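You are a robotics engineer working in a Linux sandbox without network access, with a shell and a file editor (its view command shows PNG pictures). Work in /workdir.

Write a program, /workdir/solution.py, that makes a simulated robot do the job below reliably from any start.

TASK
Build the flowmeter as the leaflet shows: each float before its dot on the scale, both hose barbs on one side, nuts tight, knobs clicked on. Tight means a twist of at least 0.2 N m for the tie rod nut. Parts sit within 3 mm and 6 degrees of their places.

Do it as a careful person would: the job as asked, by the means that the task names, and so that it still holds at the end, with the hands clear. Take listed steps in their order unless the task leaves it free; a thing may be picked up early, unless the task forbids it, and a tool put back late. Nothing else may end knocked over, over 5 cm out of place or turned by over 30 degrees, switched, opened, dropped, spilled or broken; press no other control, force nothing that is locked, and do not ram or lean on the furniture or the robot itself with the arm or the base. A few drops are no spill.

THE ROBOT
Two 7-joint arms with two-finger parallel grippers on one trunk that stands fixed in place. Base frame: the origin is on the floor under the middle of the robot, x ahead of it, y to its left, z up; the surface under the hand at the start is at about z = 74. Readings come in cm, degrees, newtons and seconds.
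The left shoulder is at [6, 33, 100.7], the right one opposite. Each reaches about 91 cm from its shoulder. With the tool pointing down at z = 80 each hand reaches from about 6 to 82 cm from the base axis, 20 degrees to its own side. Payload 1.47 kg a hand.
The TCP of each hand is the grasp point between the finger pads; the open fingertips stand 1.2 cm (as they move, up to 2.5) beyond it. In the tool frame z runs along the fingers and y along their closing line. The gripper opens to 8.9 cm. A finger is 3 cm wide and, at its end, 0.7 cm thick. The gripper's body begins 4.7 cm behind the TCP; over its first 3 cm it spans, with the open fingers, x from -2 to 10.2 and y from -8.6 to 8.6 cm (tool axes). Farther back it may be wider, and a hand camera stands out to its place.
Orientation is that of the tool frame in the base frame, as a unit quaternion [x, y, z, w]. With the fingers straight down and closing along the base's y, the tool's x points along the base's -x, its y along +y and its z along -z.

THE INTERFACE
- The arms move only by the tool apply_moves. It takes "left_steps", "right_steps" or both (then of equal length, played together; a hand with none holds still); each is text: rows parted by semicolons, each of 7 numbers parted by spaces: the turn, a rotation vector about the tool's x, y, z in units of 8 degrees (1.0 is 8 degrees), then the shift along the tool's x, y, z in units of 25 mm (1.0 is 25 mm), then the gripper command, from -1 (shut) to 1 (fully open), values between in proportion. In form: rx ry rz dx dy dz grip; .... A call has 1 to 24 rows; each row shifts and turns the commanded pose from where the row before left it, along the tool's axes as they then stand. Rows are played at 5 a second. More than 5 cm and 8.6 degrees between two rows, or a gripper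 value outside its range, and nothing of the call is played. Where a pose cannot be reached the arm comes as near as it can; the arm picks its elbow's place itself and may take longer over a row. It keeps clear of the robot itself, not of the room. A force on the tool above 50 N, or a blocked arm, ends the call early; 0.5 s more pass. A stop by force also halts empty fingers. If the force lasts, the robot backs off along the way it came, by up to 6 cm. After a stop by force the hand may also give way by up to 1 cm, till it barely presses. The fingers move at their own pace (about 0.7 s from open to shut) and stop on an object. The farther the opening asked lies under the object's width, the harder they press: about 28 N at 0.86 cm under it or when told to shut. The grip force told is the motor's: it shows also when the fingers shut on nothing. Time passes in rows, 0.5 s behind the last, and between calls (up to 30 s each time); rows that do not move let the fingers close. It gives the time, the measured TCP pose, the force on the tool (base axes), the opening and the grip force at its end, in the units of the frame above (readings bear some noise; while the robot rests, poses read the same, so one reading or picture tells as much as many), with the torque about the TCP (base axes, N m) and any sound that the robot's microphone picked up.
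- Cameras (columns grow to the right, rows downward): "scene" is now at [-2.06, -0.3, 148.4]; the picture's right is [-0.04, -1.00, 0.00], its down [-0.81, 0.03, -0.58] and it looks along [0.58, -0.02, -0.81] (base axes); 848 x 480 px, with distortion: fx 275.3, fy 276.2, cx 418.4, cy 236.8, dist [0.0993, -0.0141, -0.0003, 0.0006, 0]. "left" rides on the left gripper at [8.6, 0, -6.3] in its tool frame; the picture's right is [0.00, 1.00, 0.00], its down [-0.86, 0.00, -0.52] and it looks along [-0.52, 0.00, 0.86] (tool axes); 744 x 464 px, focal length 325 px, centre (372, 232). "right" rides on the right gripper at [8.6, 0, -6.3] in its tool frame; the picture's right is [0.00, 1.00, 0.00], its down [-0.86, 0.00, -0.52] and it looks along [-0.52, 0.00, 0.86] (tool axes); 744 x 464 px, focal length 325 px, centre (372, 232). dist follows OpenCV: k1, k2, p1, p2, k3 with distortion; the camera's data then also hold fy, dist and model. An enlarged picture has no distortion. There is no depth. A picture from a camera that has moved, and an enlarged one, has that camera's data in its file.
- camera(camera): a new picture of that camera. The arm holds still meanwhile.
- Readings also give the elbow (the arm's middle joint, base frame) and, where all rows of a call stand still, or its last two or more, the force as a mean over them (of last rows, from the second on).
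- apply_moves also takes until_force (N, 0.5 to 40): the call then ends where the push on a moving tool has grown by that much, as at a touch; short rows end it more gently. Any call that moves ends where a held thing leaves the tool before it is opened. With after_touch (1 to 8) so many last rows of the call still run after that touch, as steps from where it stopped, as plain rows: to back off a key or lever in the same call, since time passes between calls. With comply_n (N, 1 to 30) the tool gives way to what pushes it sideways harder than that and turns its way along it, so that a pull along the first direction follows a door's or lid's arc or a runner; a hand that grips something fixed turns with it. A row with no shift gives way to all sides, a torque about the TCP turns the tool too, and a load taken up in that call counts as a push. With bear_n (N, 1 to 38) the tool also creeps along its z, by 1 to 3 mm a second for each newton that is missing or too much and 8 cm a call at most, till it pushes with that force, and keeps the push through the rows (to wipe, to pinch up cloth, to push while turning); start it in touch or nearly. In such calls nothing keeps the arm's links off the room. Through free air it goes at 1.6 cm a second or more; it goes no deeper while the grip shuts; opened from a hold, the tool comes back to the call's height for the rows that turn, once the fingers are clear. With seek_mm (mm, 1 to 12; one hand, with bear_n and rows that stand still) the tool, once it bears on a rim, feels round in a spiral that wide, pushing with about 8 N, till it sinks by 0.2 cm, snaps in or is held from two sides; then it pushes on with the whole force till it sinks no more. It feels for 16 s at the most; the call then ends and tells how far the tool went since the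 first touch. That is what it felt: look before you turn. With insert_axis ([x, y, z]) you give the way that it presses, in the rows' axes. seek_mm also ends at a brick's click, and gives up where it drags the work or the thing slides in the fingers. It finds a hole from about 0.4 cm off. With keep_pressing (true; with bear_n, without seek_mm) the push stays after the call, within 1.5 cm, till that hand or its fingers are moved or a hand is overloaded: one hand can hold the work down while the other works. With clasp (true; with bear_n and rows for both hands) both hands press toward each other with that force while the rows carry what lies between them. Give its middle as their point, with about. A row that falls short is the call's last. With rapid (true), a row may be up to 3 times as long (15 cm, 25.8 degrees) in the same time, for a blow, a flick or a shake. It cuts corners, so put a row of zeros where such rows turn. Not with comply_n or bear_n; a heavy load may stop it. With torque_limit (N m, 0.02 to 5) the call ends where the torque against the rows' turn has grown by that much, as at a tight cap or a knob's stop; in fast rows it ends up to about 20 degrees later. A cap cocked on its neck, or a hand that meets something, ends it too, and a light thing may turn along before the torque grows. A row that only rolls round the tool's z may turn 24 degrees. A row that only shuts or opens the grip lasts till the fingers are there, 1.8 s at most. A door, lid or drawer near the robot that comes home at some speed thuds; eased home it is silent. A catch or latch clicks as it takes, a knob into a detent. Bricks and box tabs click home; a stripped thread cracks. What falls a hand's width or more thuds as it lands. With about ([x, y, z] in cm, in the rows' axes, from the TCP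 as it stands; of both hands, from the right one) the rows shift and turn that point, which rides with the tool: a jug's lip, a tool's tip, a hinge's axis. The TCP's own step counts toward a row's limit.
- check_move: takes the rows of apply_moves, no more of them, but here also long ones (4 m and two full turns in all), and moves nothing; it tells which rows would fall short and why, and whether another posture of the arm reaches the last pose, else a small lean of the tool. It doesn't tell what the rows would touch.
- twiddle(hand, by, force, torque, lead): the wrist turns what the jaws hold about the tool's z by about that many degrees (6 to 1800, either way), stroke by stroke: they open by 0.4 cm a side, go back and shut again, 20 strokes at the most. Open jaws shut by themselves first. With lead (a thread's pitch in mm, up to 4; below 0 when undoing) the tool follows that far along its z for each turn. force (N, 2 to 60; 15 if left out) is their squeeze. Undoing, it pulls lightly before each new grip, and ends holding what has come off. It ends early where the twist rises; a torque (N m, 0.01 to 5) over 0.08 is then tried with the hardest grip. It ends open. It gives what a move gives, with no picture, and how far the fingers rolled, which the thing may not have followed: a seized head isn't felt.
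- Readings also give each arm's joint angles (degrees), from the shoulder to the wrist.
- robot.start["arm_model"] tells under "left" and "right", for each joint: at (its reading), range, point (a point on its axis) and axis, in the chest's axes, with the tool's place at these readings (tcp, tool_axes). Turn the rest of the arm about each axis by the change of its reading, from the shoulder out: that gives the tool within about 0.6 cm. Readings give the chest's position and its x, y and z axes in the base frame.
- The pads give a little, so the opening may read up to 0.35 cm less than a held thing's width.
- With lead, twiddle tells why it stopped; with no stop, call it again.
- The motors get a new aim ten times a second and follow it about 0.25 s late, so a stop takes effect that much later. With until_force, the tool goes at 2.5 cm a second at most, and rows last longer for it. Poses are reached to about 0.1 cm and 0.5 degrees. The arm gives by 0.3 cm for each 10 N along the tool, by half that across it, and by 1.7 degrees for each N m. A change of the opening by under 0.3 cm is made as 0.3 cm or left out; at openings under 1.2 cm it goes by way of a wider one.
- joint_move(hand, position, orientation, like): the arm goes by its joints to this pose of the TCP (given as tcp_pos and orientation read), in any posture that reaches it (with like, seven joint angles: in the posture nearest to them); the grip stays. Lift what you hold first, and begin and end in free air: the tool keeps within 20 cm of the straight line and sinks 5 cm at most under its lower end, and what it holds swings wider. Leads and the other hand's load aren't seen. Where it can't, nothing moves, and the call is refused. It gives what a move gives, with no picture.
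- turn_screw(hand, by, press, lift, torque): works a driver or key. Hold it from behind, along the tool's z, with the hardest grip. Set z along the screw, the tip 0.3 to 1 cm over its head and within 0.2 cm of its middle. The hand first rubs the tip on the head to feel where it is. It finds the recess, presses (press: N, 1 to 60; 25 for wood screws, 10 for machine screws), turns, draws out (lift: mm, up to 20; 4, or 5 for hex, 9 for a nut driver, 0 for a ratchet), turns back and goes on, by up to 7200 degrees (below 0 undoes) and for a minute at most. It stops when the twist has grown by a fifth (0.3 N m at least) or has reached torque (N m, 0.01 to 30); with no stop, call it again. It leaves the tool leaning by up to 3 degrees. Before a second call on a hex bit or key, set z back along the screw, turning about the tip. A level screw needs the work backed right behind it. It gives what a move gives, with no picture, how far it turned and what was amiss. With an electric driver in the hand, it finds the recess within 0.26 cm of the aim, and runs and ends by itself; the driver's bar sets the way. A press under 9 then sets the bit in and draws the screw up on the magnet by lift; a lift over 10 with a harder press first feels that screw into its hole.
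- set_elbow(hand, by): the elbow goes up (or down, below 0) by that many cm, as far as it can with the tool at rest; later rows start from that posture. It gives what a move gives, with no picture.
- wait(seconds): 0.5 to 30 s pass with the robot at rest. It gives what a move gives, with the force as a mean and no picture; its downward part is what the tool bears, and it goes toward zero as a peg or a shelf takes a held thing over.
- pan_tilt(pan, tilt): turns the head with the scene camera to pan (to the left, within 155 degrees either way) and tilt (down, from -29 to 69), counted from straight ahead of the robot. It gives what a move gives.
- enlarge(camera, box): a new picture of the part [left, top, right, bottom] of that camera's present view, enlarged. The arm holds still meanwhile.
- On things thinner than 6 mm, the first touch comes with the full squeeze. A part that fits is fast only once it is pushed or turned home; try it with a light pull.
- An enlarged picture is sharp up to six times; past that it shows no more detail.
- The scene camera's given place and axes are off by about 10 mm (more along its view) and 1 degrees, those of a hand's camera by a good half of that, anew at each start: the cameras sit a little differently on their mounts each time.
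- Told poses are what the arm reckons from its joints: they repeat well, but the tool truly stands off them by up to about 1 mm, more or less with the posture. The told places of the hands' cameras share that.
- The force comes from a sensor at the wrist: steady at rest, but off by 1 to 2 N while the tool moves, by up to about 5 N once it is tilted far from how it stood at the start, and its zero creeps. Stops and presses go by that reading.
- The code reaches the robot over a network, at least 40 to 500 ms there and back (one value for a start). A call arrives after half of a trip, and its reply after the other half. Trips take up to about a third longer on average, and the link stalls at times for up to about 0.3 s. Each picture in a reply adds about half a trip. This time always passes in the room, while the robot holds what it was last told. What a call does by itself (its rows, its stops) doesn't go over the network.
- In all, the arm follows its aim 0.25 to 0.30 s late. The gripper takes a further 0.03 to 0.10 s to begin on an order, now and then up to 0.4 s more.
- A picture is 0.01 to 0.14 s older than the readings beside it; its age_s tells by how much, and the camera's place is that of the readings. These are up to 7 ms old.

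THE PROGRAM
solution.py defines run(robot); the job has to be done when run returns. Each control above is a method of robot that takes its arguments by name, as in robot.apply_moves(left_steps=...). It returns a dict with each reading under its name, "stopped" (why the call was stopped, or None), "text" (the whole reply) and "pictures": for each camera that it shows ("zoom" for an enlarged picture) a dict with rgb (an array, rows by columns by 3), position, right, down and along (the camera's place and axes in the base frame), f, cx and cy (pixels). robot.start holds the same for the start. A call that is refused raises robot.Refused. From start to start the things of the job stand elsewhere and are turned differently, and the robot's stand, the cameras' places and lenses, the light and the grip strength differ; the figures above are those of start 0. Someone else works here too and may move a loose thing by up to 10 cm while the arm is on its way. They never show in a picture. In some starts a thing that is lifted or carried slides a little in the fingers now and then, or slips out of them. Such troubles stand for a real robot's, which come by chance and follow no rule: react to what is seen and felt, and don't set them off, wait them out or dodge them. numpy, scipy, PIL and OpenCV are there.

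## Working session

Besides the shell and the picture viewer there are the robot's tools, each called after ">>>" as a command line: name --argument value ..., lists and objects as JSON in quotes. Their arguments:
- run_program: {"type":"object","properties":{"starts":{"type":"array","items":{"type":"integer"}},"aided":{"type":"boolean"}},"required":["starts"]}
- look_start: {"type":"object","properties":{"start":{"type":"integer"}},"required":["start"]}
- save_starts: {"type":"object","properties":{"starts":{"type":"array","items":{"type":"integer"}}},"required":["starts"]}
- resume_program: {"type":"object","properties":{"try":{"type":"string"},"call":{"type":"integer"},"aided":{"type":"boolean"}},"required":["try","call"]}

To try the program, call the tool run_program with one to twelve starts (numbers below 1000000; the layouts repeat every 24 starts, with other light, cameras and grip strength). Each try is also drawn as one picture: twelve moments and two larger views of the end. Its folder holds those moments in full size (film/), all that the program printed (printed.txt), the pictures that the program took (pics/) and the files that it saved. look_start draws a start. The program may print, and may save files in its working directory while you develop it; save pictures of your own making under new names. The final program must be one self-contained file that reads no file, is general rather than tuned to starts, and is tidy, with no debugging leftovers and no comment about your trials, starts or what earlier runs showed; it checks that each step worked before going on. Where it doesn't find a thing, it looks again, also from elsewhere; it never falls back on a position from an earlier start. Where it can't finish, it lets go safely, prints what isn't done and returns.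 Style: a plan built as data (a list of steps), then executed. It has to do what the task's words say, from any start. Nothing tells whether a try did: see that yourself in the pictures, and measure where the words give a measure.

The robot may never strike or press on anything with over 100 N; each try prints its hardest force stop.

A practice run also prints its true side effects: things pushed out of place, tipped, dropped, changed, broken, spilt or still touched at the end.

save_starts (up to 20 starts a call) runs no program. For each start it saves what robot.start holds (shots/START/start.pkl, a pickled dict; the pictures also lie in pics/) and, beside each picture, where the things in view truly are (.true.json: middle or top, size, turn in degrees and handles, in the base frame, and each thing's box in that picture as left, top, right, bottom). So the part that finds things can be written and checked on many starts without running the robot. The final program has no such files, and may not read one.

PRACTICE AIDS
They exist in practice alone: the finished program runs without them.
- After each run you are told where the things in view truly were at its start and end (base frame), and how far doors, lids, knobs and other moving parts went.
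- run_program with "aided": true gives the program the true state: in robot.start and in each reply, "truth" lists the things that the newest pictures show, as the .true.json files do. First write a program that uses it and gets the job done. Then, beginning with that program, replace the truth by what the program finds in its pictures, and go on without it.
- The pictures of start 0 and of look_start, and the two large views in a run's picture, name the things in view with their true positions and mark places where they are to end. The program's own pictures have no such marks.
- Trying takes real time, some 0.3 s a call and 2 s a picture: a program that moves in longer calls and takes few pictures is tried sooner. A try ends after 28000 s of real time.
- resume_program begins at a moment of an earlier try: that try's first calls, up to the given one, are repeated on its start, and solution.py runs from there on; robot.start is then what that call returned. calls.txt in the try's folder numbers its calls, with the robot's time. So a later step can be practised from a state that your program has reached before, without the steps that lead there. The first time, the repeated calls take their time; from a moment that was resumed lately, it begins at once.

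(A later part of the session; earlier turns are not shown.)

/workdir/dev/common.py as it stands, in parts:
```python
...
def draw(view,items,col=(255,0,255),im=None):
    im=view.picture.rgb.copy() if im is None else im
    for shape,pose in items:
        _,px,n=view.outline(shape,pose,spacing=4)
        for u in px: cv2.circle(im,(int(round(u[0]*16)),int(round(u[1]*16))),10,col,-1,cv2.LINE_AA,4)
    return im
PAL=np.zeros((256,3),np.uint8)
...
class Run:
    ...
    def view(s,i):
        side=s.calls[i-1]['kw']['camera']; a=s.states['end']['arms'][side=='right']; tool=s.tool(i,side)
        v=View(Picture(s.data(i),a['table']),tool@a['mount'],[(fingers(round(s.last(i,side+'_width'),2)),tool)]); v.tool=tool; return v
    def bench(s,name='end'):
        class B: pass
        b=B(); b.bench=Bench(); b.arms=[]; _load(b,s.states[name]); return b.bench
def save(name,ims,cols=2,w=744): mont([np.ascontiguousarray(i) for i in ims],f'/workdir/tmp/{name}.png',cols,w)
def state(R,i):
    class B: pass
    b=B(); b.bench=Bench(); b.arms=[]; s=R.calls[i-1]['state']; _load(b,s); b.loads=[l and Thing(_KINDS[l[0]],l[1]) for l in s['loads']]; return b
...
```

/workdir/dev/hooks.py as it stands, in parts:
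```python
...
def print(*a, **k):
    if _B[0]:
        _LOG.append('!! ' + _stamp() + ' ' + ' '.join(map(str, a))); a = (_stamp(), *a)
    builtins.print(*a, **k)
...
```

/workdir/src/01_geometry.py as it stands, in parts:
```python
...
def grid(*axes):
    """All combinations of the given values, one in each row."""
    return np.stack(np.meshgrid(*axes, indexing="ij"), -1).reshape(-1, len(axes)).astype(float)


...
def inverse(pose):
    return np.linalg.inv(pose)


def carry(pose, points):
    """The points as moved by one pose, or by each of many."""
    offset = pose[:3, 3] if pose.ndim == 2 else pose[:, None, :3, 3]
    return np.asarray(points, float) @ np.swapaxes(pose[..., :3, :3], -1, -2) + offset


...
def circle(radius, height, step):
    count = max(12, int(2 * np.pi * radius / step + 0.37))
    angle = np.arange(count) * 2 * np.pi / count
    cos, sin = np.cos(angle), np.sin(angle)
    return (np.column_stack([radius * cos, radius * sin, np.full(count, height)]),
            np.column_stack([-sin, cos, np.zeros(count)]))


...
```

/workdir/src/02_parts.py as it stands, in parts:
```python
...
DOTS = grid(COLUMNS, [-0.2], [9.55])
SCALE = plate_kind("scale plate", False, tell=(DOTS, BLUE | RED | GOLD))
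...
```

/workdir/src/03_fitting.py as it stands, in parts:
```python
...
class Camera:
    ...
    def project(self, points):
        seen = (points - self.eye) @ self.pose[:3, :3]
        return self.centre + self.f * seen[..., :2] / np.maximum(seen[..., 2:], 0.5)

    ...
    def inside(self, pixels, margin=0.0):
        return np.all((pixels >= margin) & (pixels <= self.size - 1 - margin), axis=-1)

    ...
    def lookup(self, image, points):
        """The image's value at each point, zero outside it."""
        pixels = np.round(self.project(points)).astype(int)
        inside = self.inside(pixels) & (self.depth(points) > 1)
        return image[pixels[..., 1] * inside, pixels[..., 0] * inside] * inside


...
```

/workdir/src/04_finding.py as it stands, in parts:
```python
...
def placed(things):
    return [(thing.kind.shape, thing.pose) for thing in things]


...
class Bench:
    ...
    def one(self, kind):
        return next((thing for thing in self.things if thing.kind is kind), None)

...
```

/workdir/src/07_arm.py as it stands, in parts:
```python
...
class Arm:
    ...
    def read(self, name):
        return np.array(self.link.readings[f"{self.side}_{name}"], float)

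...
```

```bash
cd /workdir; grep -v 'tumbled\|stops so far\|trued' runs/034_start132/log.txt | cut -c1-200 | sed -n '1,30p'; echo ...; grep -v 'tumbled\|stops so far\|trued' runs/034_start132/log.txt | cut -c1-200 | sed -n '/== float 1/,$p' | head -30; echo; grep -v 'tumbled\|stops so far\|trued' runs/034_start141/log.txt | cut -c1-200 | sed -n '/== tube guard/,$p' | head -40;  grep -v 'tumbled\|stops so far\|trued' runs/034_start141/log.txt | cut -c1-200 | sed -n '1,/== seal cup 1/p' | head -80
```

```text
== look round  call 0  t 0 cpu 1
   [6 6s] locate leaflet sup 0.63/259 sup 0.26/389 sup 0.36/264 1
   [6 6s] locate rack sup 0.33/806 sup 0.32/883 sup 0.59/828 sup 0.42/679 sup 0.40/878 sup 0.59/827 sup 0.43/678 sup 0.33/805 sup 0.27/889 sup 0.44/829 sup 0.37/673 sup 0.30/796 1
   [6 6s] locate base sup 0.50/944 sup 0.36/951 sup 0.35/874 1.17
   [6 6s] locate stand sup 0.48/772 sup 0.07/336 sup 0.04/285 0.0
   [6 6s] locate valve block sup 0.58/613 sup 0.34/607 sup 0.42/611 -0.5
   [10 27s] locate stand sup 0.53/1201 sup 0.11/502 sup 0.03/685 0.0
   [14 42s] locate stand sup 0.53/1201 sup 0.11/502 sup 0.03/685 0.0
   [16 48s] locate stand sup 0.49/1770 sup 0.07/619 sup 0.04/737 0.0
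   [19 57s] locate stand sup 0.53/1788 sup 0.07/619 sup 0.04/737 0.56
== base within reach  call 27  t 87 cpu 40
   [33 112s] refit valve block sup 0.95/451 [-0.17 -0.28 -0.05] rot [-0.  -0.1  0. ]
   [33 112s] plan left valve block cost 0.6 lean 0/0 pick [50.55  4.55 76.73] hdg -80/0 hold [0.   0.   2.78] to [59.99 57.   76.78]
   [39 121s] grip valve block 3.19 27.6 [-1.   1.   3.3]
   [40 122s] route 99 [np.float64(4.8), np.float64(5.4), np.float64(5.4)]
   [44 131s] hold valve block sup 0.94/853 [-0.07 -0.01  0.07] rot [-0.2 -0.3  0.1]
   [44 131s] hold valve block sup 0.94/853 [-0.07 -0.01  0.07] rot [-0.2 -0.2  0.1]
   [47 139s]   felt [0.04 0.03 0.05] [-0.8 -0.1  1.4]
   [49 142s] tow -8.0 -75.0 2.0 left 22.500000000000004
   [52 152s] refit base sup 0.88/1073 [-0.04  0.34 -0.04] rot [ 0.2  0.1 -0. ]
   [57 161s] grip tie rod 1.75 27.5 [-0.7  0.6  0.4]
   [61 168s] refit base sup 0.88/1035 [ 0.12  0.05 -0.03] rot [0.1 0.1 0.4]
   [61 168s] tow -8.0 -90.0 2.0 right 22.305778517606456
   [66 186s] refit base sup 0.66/706 [ 0.43 -0.24  0.09] rot [-0.3 -0.2 -0.3]
   [69 194s] grip tie rod 1.79 27.7 [-0.1  0.5 -0.1]
   [73 202s] refit base sup 0.70/732 [-0.37 -0.11 -0.05] rot [-0.  -0.   0.4]
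   [73 202s] tow -8.0 -75.0 12.0 left 22.426578384452203
   [78 221s] refit base sup 0.99/562 [-0.03  0.13  0.15] rot [ 0.2 -0.1  0.3]
   [81 228s] grip tie rod 1.79 27.3 [0.3 0.  0.4]
   [86 240s] refit base sup 0.97/537 [0.66 0.19 0.02] rot [ 0.1 -0.1 -2.3]
...
== float 1  call 204  t 511 cpu 122
!! [223 567s] float 1: the dots on the scale cannot be read
!! [242 627s] float 1: the dots on the scale cannot be read
!! [260 686s] float 1: the dots on the scale cannot be read
!! [278 744s] float 1: the dots on the scale cannot be read
!! [296 801s] float 1: the dots on the scale cannot be read
!! [315 856s] float 1: the dots on the scale cannot be read
!! [334 913s] float 1: the dots on the scale cannot be read
!! [353 968s] float 1: the dots on the scale cannot be read
!! [372 1024s] float 1: the dots on the scale cannot be read
!! [390 1081s] float 1: the dots on the scale cannot be read
!! [409 1133s] float 1: the dots on the scale cannot be read
!! [426 1180s] float 1: the dots on the scale cannot be read
!! [428 1189s] Not done: float 1, float 2, float 3, float stop 1, float stop 2, float stop 3, tube guard, scale plate, valve block, nut 1, nut 2, knob 1, knob 2, knob 3, stand back
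!! [428 1189s] END cpu 340

== tube guard  call 374  t 889 cpu 211
   [378 904s] refit stand sup 0.79/973 [-0.   -0.28 -0.09] rot [-0.2 -0.  -0.1]
   [378 904s] plan right tube guard cost 4.1 lean 0/1 pick [ 73.75 -30.67  85.55] hdg 81/97 hold [ 1.9   0.   11.02] to [ 58.66 -11.83  87.39]
   [381 910s] grip tube guard 0.4 25.5 [0.3 0.6 0.2]
   [382 913s] route 99 [np.float64(16.0), np.float64(18.4), np.float64(16.9)]
   [385 918s] refit base sup 0.92/1822 [-0.33 -0.22 -0.06] rot [-0.4  1.  -0.1]
   [389 931s]   square [-1.29 -0.46 -0.09] [0.  0.7 0.4]
   [390 932s]   hangs [0.   0.   0.12] rot [0. 0. 0.]
   [393 938s]   lead-in [-0.07  0.01 -0.46] 1.0 [ 0.2  2.1 -0.7] [0.03 0.03 0.02]
   [395 943s]   felt [-0.    0.02 -0.05] [0.  1.3 0.9]
   [400 950s] refit base sup 0.81/1584 [ 0.05 -0.09 -0.08] rot [-0.1 -0.2 -0.1]
   [401 950s] verify tube guard sup 0.77/217 [-0.04 -0.06  0.04] rot [-0.2 -0.  -0.2]
== scale plate  call 401  t 950 cpu 222
!! [401 950s] scale plate: there was no way to take the scale plate as it lay
!! [402 956s] scale plate: there was no way to take the scale plate as it lay
!! [402 956s] scale plate: there was no way to take the scale plate as it lay
!! [402 956s] scale plate: there was no way to take the scale plate as it lay
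!! [402 956s] scale plate: there was no way to take the scale plate as it lay
!! [402 956s] scale plate: there was no way to take the scale plate as it lay
!! [402 956s] scale plate: there was no way to take the scale plate as it lay
!! [402 956s] scale plate: there was no way to take the scale plate as it lay
!! [402 956s] scale plate: there was no way to take the scale plate as it lay
!! [402 956s] scale plate: there was no way to take the scale plate as it lay
!! [402 956s] scale plate: there was no way to take the scale plate as it lay
!! [402 956s] scale plate: there was no way to take the scale plate as it lay
!! [404 983s] Not done: scale plate, valve block, nut 1, nut 2, knob 1, knob 2, knob 3, stand back
!! [404 983s] END cpu 244
== look round  call 0  t 0 cpu 0
   [6 5s] locate leaflet sup 0.31/361 sup 0.20/333 sup 0.31/319 1
   [6 5s] locate rack sup 0.45/498 sup 0.54/483 sup 0.84/514 sup 0.54/485 1
   [6 5s] locate base sup 0.69/590 sup 0.34/915 sup 0.41/542 0.0
   [6 5s] locate stand sup 0.78/803 1.33
   [6 5s] locate valve block sup 0.76/592 1.17
   [12 24s] locate leaflet sup 0.27/530 sup 0.51/239 sup 0.20/486 1
   [12 24s] locate base sup 0.50/1170 sup 0.38/1075 sup 0.44/1159 0.0
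   [16 39s] locate base sup 0.50/1559 sup 0.37/1698 sup 0.38/1477 0.0
   [21 56s] locate base sup 0.47/1852 sup 0.37/2021 sup 0.37/1783 -0.17
   [23 64s] locate base sup 0.49/2363 sup 0.37/2389 sup 0.36/2592 -2.0
   [25 75s] locate base sup 0.49/2362 sup 0.37/2400 sup 0.37/2597 -2.0
   [29 90s] locate base sup 0.50/3068 sup 0.36/3070 sup 0.36/3176 -2.67
   [32 104s] locate base sup 0.50/3068 sup 0.36/3078 sup 0.36/3202 -2.67
   [36 123s] locate base sup 0.77/582 -1.0
== base within reach  call 36  t 123 cpu 55
   [42 142s] refit valve block sup 0.92/443 [-0.21 -0.13  0.03] rot [ 0.  -0.1 -0.2]
   [42 142s] plan left valve block cost 0.7 lean 0/0 pick [60.01  4.1  76.81] hdg 23/0 hold [0.   0.   2.78] to [65.24 41.25 76.78]
   [46 148s] grip valve block 3.19 27.4 [0.3 0.2 0.2]
   [47 150s] route 99 [np.float64(4.8), np.float64(5.4), np.float64(5.4)]
   [50 156s] hold valve block sup 0.91/750 [-0.09  0.01  0.02] rot [-0.  -0.2  0. ]
   [50 156s] hold valve block sup 0.93/771 [-0.09  0.01  0.  ] rot [-0.  -0.4  0.1]
   [52 161s]   felt [ 0.07 -0.01  0.06] [-0.3  0.2  1.2]
   [58 179s] examine seal cup sup 0.94/293 [ 57.6  -20.97  74.02] rot [0. 0. 0.] 
   [58 179s] plan right seal cup cost 0.6 lean 0/0 pick [ 57.6  -20.97  76.74] hdg -15/-45 hold [0.   0.   2.72] to [ 60.25 -57.    76.72]
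   [62 185s] grip seal cup 1.91 28.3 [0.4 0.2 2.3]
   [63 187s] route 99 [np.float64(4.7), np.float64(5.4), np.float64(5.4)]
   [66 192s] hold seal cup sup 0.94/574 [ 0.08 -0.   -0.  ] rot [0.1 0.4 0. ]
   [66 192s] hold seal cup sup 0.94/574 [ 0.08 -0.   -0.  ] rot [0.1 0.4 0. ]
   [71 200s]   felt [-0.    0.04  0.01] [0.  0.2 0.6]
   [77 215s] crossing 0.0 [55.69 -9.9  72.65]
!! [77 215s] base within reach: the seal cup is not where it was
   [82 229s] crossing 0.0 [57.3  -7.91 72.65]
!! [82 229s] base within reach: the seal cup is not where it was
   [86 240s] crossing 0.0 [ 57.64 -11.13  72.65]
!! [86 240s] base within reach: the seal cup is not where it was
   [90 250s] crossing 0.0 [58.78 -9.98 72.65]
!! [90 250s] base within reach: the seal cup is not where it was
   [92 258s] examine seal cup sup 0.95/289 [53.16 -8.31 74.  ] rot [0. 0. 0.] 
   [92 258s] plan right seal cup cost 0.6 lean 0/0 pick [53.16 -8.31 76.72] hdg 60/-0 hold [0.   0.   2.72] to [ 56.5  -51.75  76.72]
   [96 265s] grip seal cup 1.85 27.8 [0.3 0.2 0.1]
   [97 267s] route 99 [np.float64(4.8), np.float64(5.4), np.float64(5.4)]
   [101 274s] hold seal cup sup 0.96/578 [-0.02 -0.01  0.06] rot [-0.2  0.2  0. ]
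   [101 274s] hold seal cup sup 0.96/578 [-0.02 -0.01  0.06] rot [-0.2  0.2  0. ]
   [103 280s]   felt [-0.01 -0.05  0.05] [0.2 0.1 0.4]
   [108 292s] examine float stop sup 0.80/147 [ 57.14 -13.11  74.04] rot [0. 0. 0.] 
   [108 292s] plan right float stop cost 1.7 lean 8/8 pick [ 56.97 -13.29  77.14] hdg -135/-150 hold [0.16 0.   3.1 ] to [ 56.28 -44.37  77.1 ]
   [112 298s] grip float stop 1.95 28.0 [0.  0.1 0.1]
   [113 300s] route 99 [np.float64(5.1), np.float64(5.7), np.float64(5.7)]
   [116 304s] hold float stop sup 0.96/275 [ 0.03 -0.    0.04] rot [-0.5  0.6  0. ]
   [116 304s] hold float stop sup 0.96/275 [ 0.03 -0.    0.04] rot [-0.5  0.6 -0. ]
   [119 311s]   felt [ 0.02 -0.01  0.08] [0.  0.1 0.8]
   [121 314s] tow -8.0 75.0 18.0 left 29.999999999999993
   [125 330s] refit base sup 0.91/970 [ 0.2  -0.43  0.05] rot [-0.1 -0.1 -0.4]
   [128 337s] grip tie rod 1.76 27.5 [0.1 0.4 0.1]
   [133 351s] refit base sup 0.84/791 [0.54 0.9  0.01] rot [-0.1  0.1  2.4]
   [133 351s] tow -8.0 45.0 4.0 left 29.826838473590257
   [135 356s] refit base sup 0.85/836 [-0.    0.01 -0.04] rot [-0.   0.   0.1]
   [138 362s] grip tie rod 1.76 28.0 [-0.2  1.4  0.4]
   [142 369s] refit base sup 0.77/699 [0.12 0.16 0.02] rot [-0.1  0.   0.2]
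   [142 369s] tow 8.0 -105.0 20.0 right 29.690240422460846
   [148 391s] refit base sup 0.93/652 [ 0.05  0.07 -0.02] rot [-0.1 -0.1  0.2]
   [154 400s] grip tie rod 1.76 28.0 [-2.3  1.1  0.1]
   [159 415s] refit base sup 0.89/889 [-0.93  0.19 -0.18] rot [ 0.1 -0.   1.3]
== seal cup 1  call 159  t 415 cpu 101
```

View /workdir/runs/034_start132/film.png

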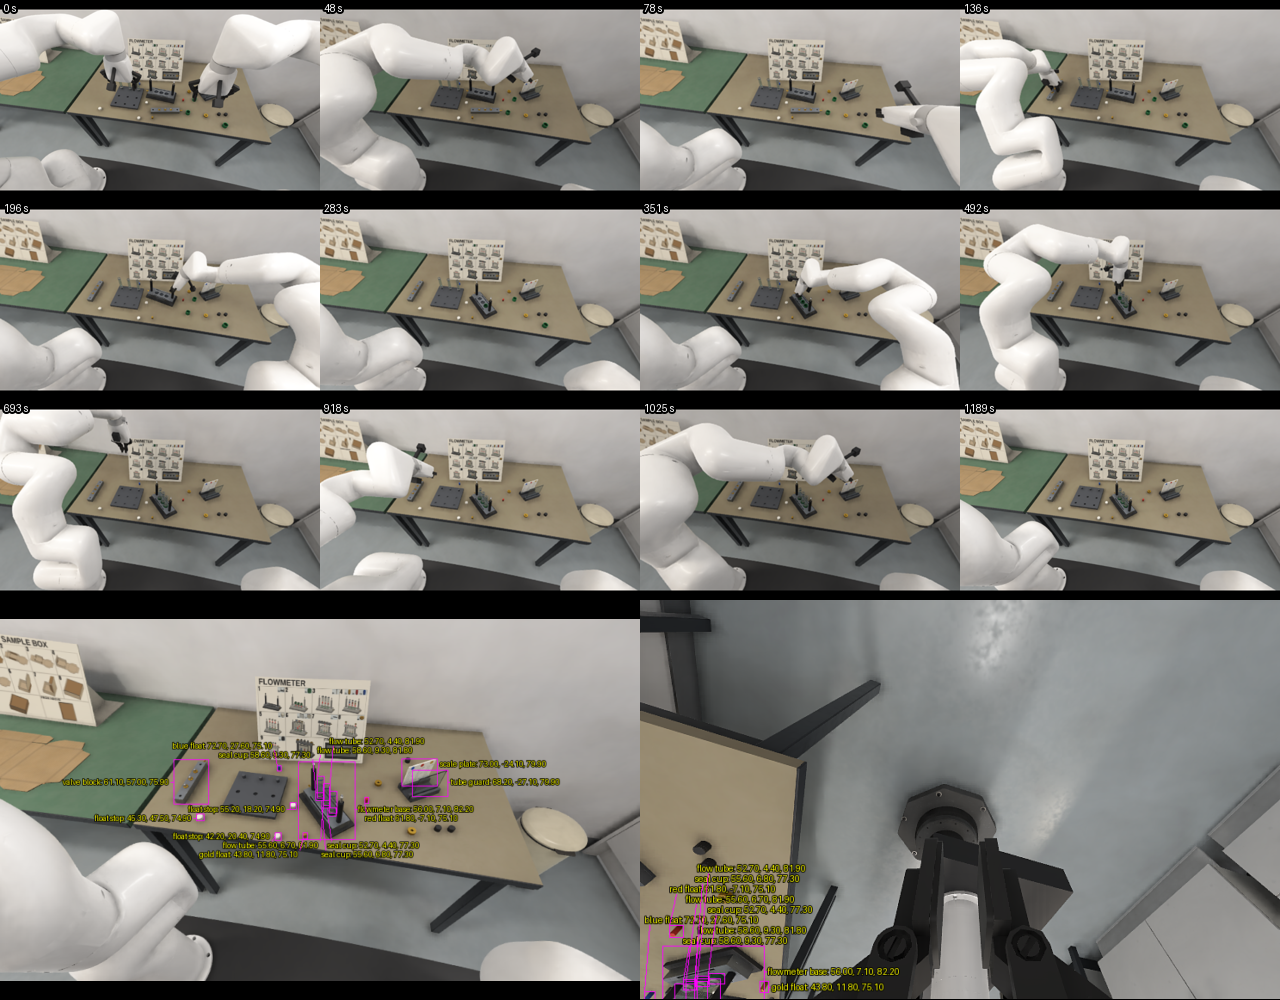

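```bash
cd /workdir; cat > dev/t32.py <<'E'
exec(open('/workdir/dev/fake.py').read())
R=Run('034_start132'); ims=[]
for c in sorted(R.files):
    if not(c<28 or 204<c<226): continue
    v=R.view(c); b=state(R,c if c>20 else 33); sc=b.bench.one(SCALE)
    px=v.project(carry(sc.pose,DOTS)); 
    if not v.inside(px).all(): print(c,'out'); continue
    seen=[[int(x) for x in v.lookup(v.picture.colours,carry(sc.pose,DOTS+o))] for o in grid((-0.3,0,0.3),[0],(-0.3,0,0.3))]
    print(c,np.round(sc.middle,2),np.round(carry(inverse(sc.pose),v.eye),1),seen)
    m=px.mean(0).astype(int); im=draw(v,placed([sc,sc.on]),(0,255,255))
    for u in px: cv2.circle(im,tuple(np.round(u).astype(int)),1,(255,0,255),-1)
    pad=lambda i:np.pad(i,((100,100),(100,100),(0,0)))[m[1]+40:m[1]+190,m[0]:m[0]+200]
    ims+=[cv2.resize(pad(im),None,fx=2,fy=2),cv2.resize(pad(PAL[v.picture.colours]),None,fx=2,fy=2,interpolation=0)]
save('t32',ims,4,400)
E
python dev/t32.py; sed -n 1,110p src/03*.py
```

```text
1 [ 72.92 -24.2   79.9 ] [-62.4  -9.6  37.2] [[8, 2, 1], [8, 8, 8], [8, 8, 8], [2, 8, 1], [8, 8, 1], [8, 8, 8], [2, 1, 1], [2, 2, 1], [8, 8, 8]]
3 out
4 [ 72.92 -24.2   79.9 ] [-33.1 -31.9  39.4] [[2, 8, 8], [2, 2, 1], [32, 64, 2], [2, 2, 1], [2, 2, 2], [32, 2, 128], [2, 2, 2], [2, 2, 1], [32, 2, 2]]
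6 [ 72.92 -24.2   79.9 ] [-33.1 -31.9  39.4] [[2, 4, 4], [2, 4, 4], [2, 4, 4], [2, 4, 4], [2, 4, 4], [2, 4, 4], [2, 4, 4], [2, 4, 4], [2, 4, 4]]
10 [ 72.92 -24.2   79.9 ] [-8.6  2.1 42.1] [[8, 8, 8], [8, 8, 8], [8, 8, 8], [8, 8, 8], [8, 8, 8], [8, 8, 8], [8, 8, 8], [8, 8, 8], [8, 8, 8]]
14 out
16 [ 72.92 -24.2   79.9 ] [-19.4 -12.3  41. ] [[8, 8, 8], [8, 8, 1], [2, 2, 1], [8, 8, 8], [8, 2, 1], [2, 2, 1], [8, 8, 8], [2, 2, 8], [2, 2, 1]]
19 out
21 out
25 out
27 out
206 [ 72.92 -24.2   79.9 ] [-25.5   3.8  41.1] [[8, 8, 8], [8, 8, 8], [8, 8, 8], [8, 8, 8], [8, 8, 8], [8, 8, 8], [8, 8, 8], [8, 8, 8], [8, 8, 8]]
208 out
212 [ 73.24 -24.46  79.9 ] [-7.6  6.7 39.4] [[8, 2, 2], [8, 2, 2], [8, 8, 8], [8, 2, 2], [8, 2, 8], [8, 8, 8], [2, 2, 2], [8, 2, 8], [8, 8, 8]]
214 out
217 out
219 out
223 out


# ---------------------------------------------------------------- pictures, and shapes fitted to them

def disc(width):
    return cv2.getStructuringElement(cv2.MORPH_ELLIPSE, (2 * round(width / 2) + 1,) * 2)


class Picture:
    """The pixels of a picture and the maps made from them. white is the table's tint in that camera, if known."""

    def __init__(self, data, white=None):
        self.rgb = np.ascontiguousarray(data["rgb"], dtype=np.uint8)
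        self.f, self.centre = float(data["f"]), np.array([data["cx"], data["cy"]], float)
        self.size = np.array(self.rgb.shape[1::-1])
        self.tone = cv2.GaussianBlur(np.log(self.rgb.astype(np.float32) + 20), (0, 0), 0.8)
        red, green, blue = cv2.split(np.log(cv2.GaussianBlur(self.rgb.astype(np.float32), (0, 0), 0.8) + 8))
        self.tint = cv2.merge([red - green, green - blue, (red + green + blue) / 3])
        self.table = self.table_tint(white)
        self.maps = {}

    def table_tint(self, known):
        """The table's redness, yellowness and brightness. It is the warmest of the common pale colours."""
        tints = cv2.blur(self.tint, (5, 5))[::4, ::4].reshape(-1, 3)
        if known is None:
            bright = tints[tints[:, 2] > 4.2]
            options = grid(spaced(-0.06, 0.3, 0.01), spaced(0, 0.34, 0.01))
            shares = np.array([(np.abs(bright[:, :2] - option) < 0.02).all(1).mean() for option in options])
            best = options[np.argmax(np.minimum(shares, 0.05) ** 2 * np.exp(6 * options.sum(1)))]
            known = np.median(bright[(np.abs(bright[:, :2] - best) < 0.04).all(1)], axis=0)
        alike = (np.abs(tints - known) < (0.05, 0.06, 0.6)).all(1)
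        return np.median(tints[alike], axis=0) if alike.mean() > 0.12 else known

    @cached_property
    def colours(self):
        return self.classify(1.0)

    @cached_property
    def chill(self):
        """How much less warm than the table each pixel is. Even the clear guard shows by that."""
        return cv2.GaussianBlur((self.table - self.tint)[..., :2].sum(2), (0, 0), 1.0)

    def heed_chill(self):
        """From now on, faint steps in warmth count as edges too."""
        self.tone, self.maps = np.dstack([self.tone[..., :3], 5 * np.clip(self.chill, -0.06, 0.14)]), {}

    @cached_property
    def lines(self):
        """The straight edges in brightness or in warmth, each as its two ends."""
        images = cv2.cvtColor(self.rgb, cv2.COLOR_RGB2GRAY), np.clip(50 + 700 * self.chill, 0, 130).astype(np.uint8)
        found = [cv2.createLineSegmentDetector(quant=1.0).detect(image)[0] for image in images]
        return np.vstack([np.zeros((0, 1, 4))] + [lines for lines in found if lines is not None]).reshape(-1, 2, 2)

    def classify(self, gain):
        """The colour of each pixel, as one of the flags TAN to GOLD. A gain over 1 makes up for pale tints."""
        redder, yellower, brighter = cv2.split(((self.tint - self.table) * (gain, gain, 1)).astype(np.float32))
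        rules = ((GREEN, (redder < -0.28) & (yellower > -0.2)), (BLUE, yellower < -0.45), (RED, redder > 0.55),
                 (GOLD, yellower > 0.25), (DARK, brighter < -0.85),
                 (TAN, (np.abs(redder) < 0.06) & (np.abs(yellower - 0.02) < 0.1) & (brighter < 0.3)),
                 (WHITE, brighter > 0.22))
        return np.select([rule for _, rule in rules], [colour for colour, _ in rules], GREY).astype(np.uint8)

    def edge_maps(self, slack):
        """For eight directions: how well an edge within slack pixels runs that way."""
        if slack not in self.maps:
            dx, dy = (cv2.Sobel(self.tone, cv2.CV_32F, *order, scale=1 / 8) for order in ((1, 0), (0, 1)))
            xx, yy, xy = (cv2.GaussianBlur((a * b).sum(2), (0, 0), 1.0) for a, b in ((dx, dx), (dy, dy), (dx, dy)))
            maps = []
            for angle in np.arange(8) * np.pi / 4:
                energy = np.maximum((xx - yy) * np.cos(angle) + 2 * xy * np.sin(angle) - 0.5 * (xx + yy), 0)
                strength = cv2.dilate(energy / (energy + 0.03 ** 2), disc(2 * slack))
                maps.append(cv2.GaussianBlur(strength, (0, 0), 0.6 * slack + 0.3))
            self.maps[slack] = (maps - 0.5 * np.mean(maps, axis=0)).astype(np.float16)
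        return self.maps[slack]


class Camera:
    """A pinhole camera: its pose, focal length, centre and size."""

    def __init__(self, pose, f, centre, size):
        self.pose, self.f, self.centre, self.size = pose, f, centre, size
        self.eye = pose[:3, 3]

    def depth(self, points):
        return (points - self.eye) @ self.pose[:3, 2]

    def project(self, points):
        seen = (points - self.eye) @ self.pose[:3, :3]
        return self.centre + self.f * seen[..., :2] / np.maximum(seen[..., 2:], 0.5)

    def at_height(self, pixels, height):
        across = (np.asarray(pixels, float) - self.centre) / self.f
        rays = np.concatenate([across, np.ones_like(across[..., :1])], -1) @ self.pose[:3, :3].T
        return self.eye + rays * (height - self.eye[2]) / np.minimum(rays[..., 2:], -1e-3)

    def inside(self, pixels, margin=0.0):
        return np.all((pixels >= margin) & (pixels <= self.size - 1 - margin), axis=-1)

    def scale(self, point):
        """Pixels to the cm at that point."""
        return self.f / np.maximum(self.depth(point), 1.0)

    def silhouette(self, placed, margin=0):
        """The pixels that these (shape, pose) pairs cover."""
        mask = np.zeros(self.size[::-1], np.uint8)
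        for shape, pose in placed:
            for hull in shape.hulls:
                points = carry(pose, hull)
                if self.depth(points).min() > 0.6:
                    cv2.fillConvexPoly(mask, cv2.convexHull(np.round(self.project(points)).astype(np.int32)), 1)
```

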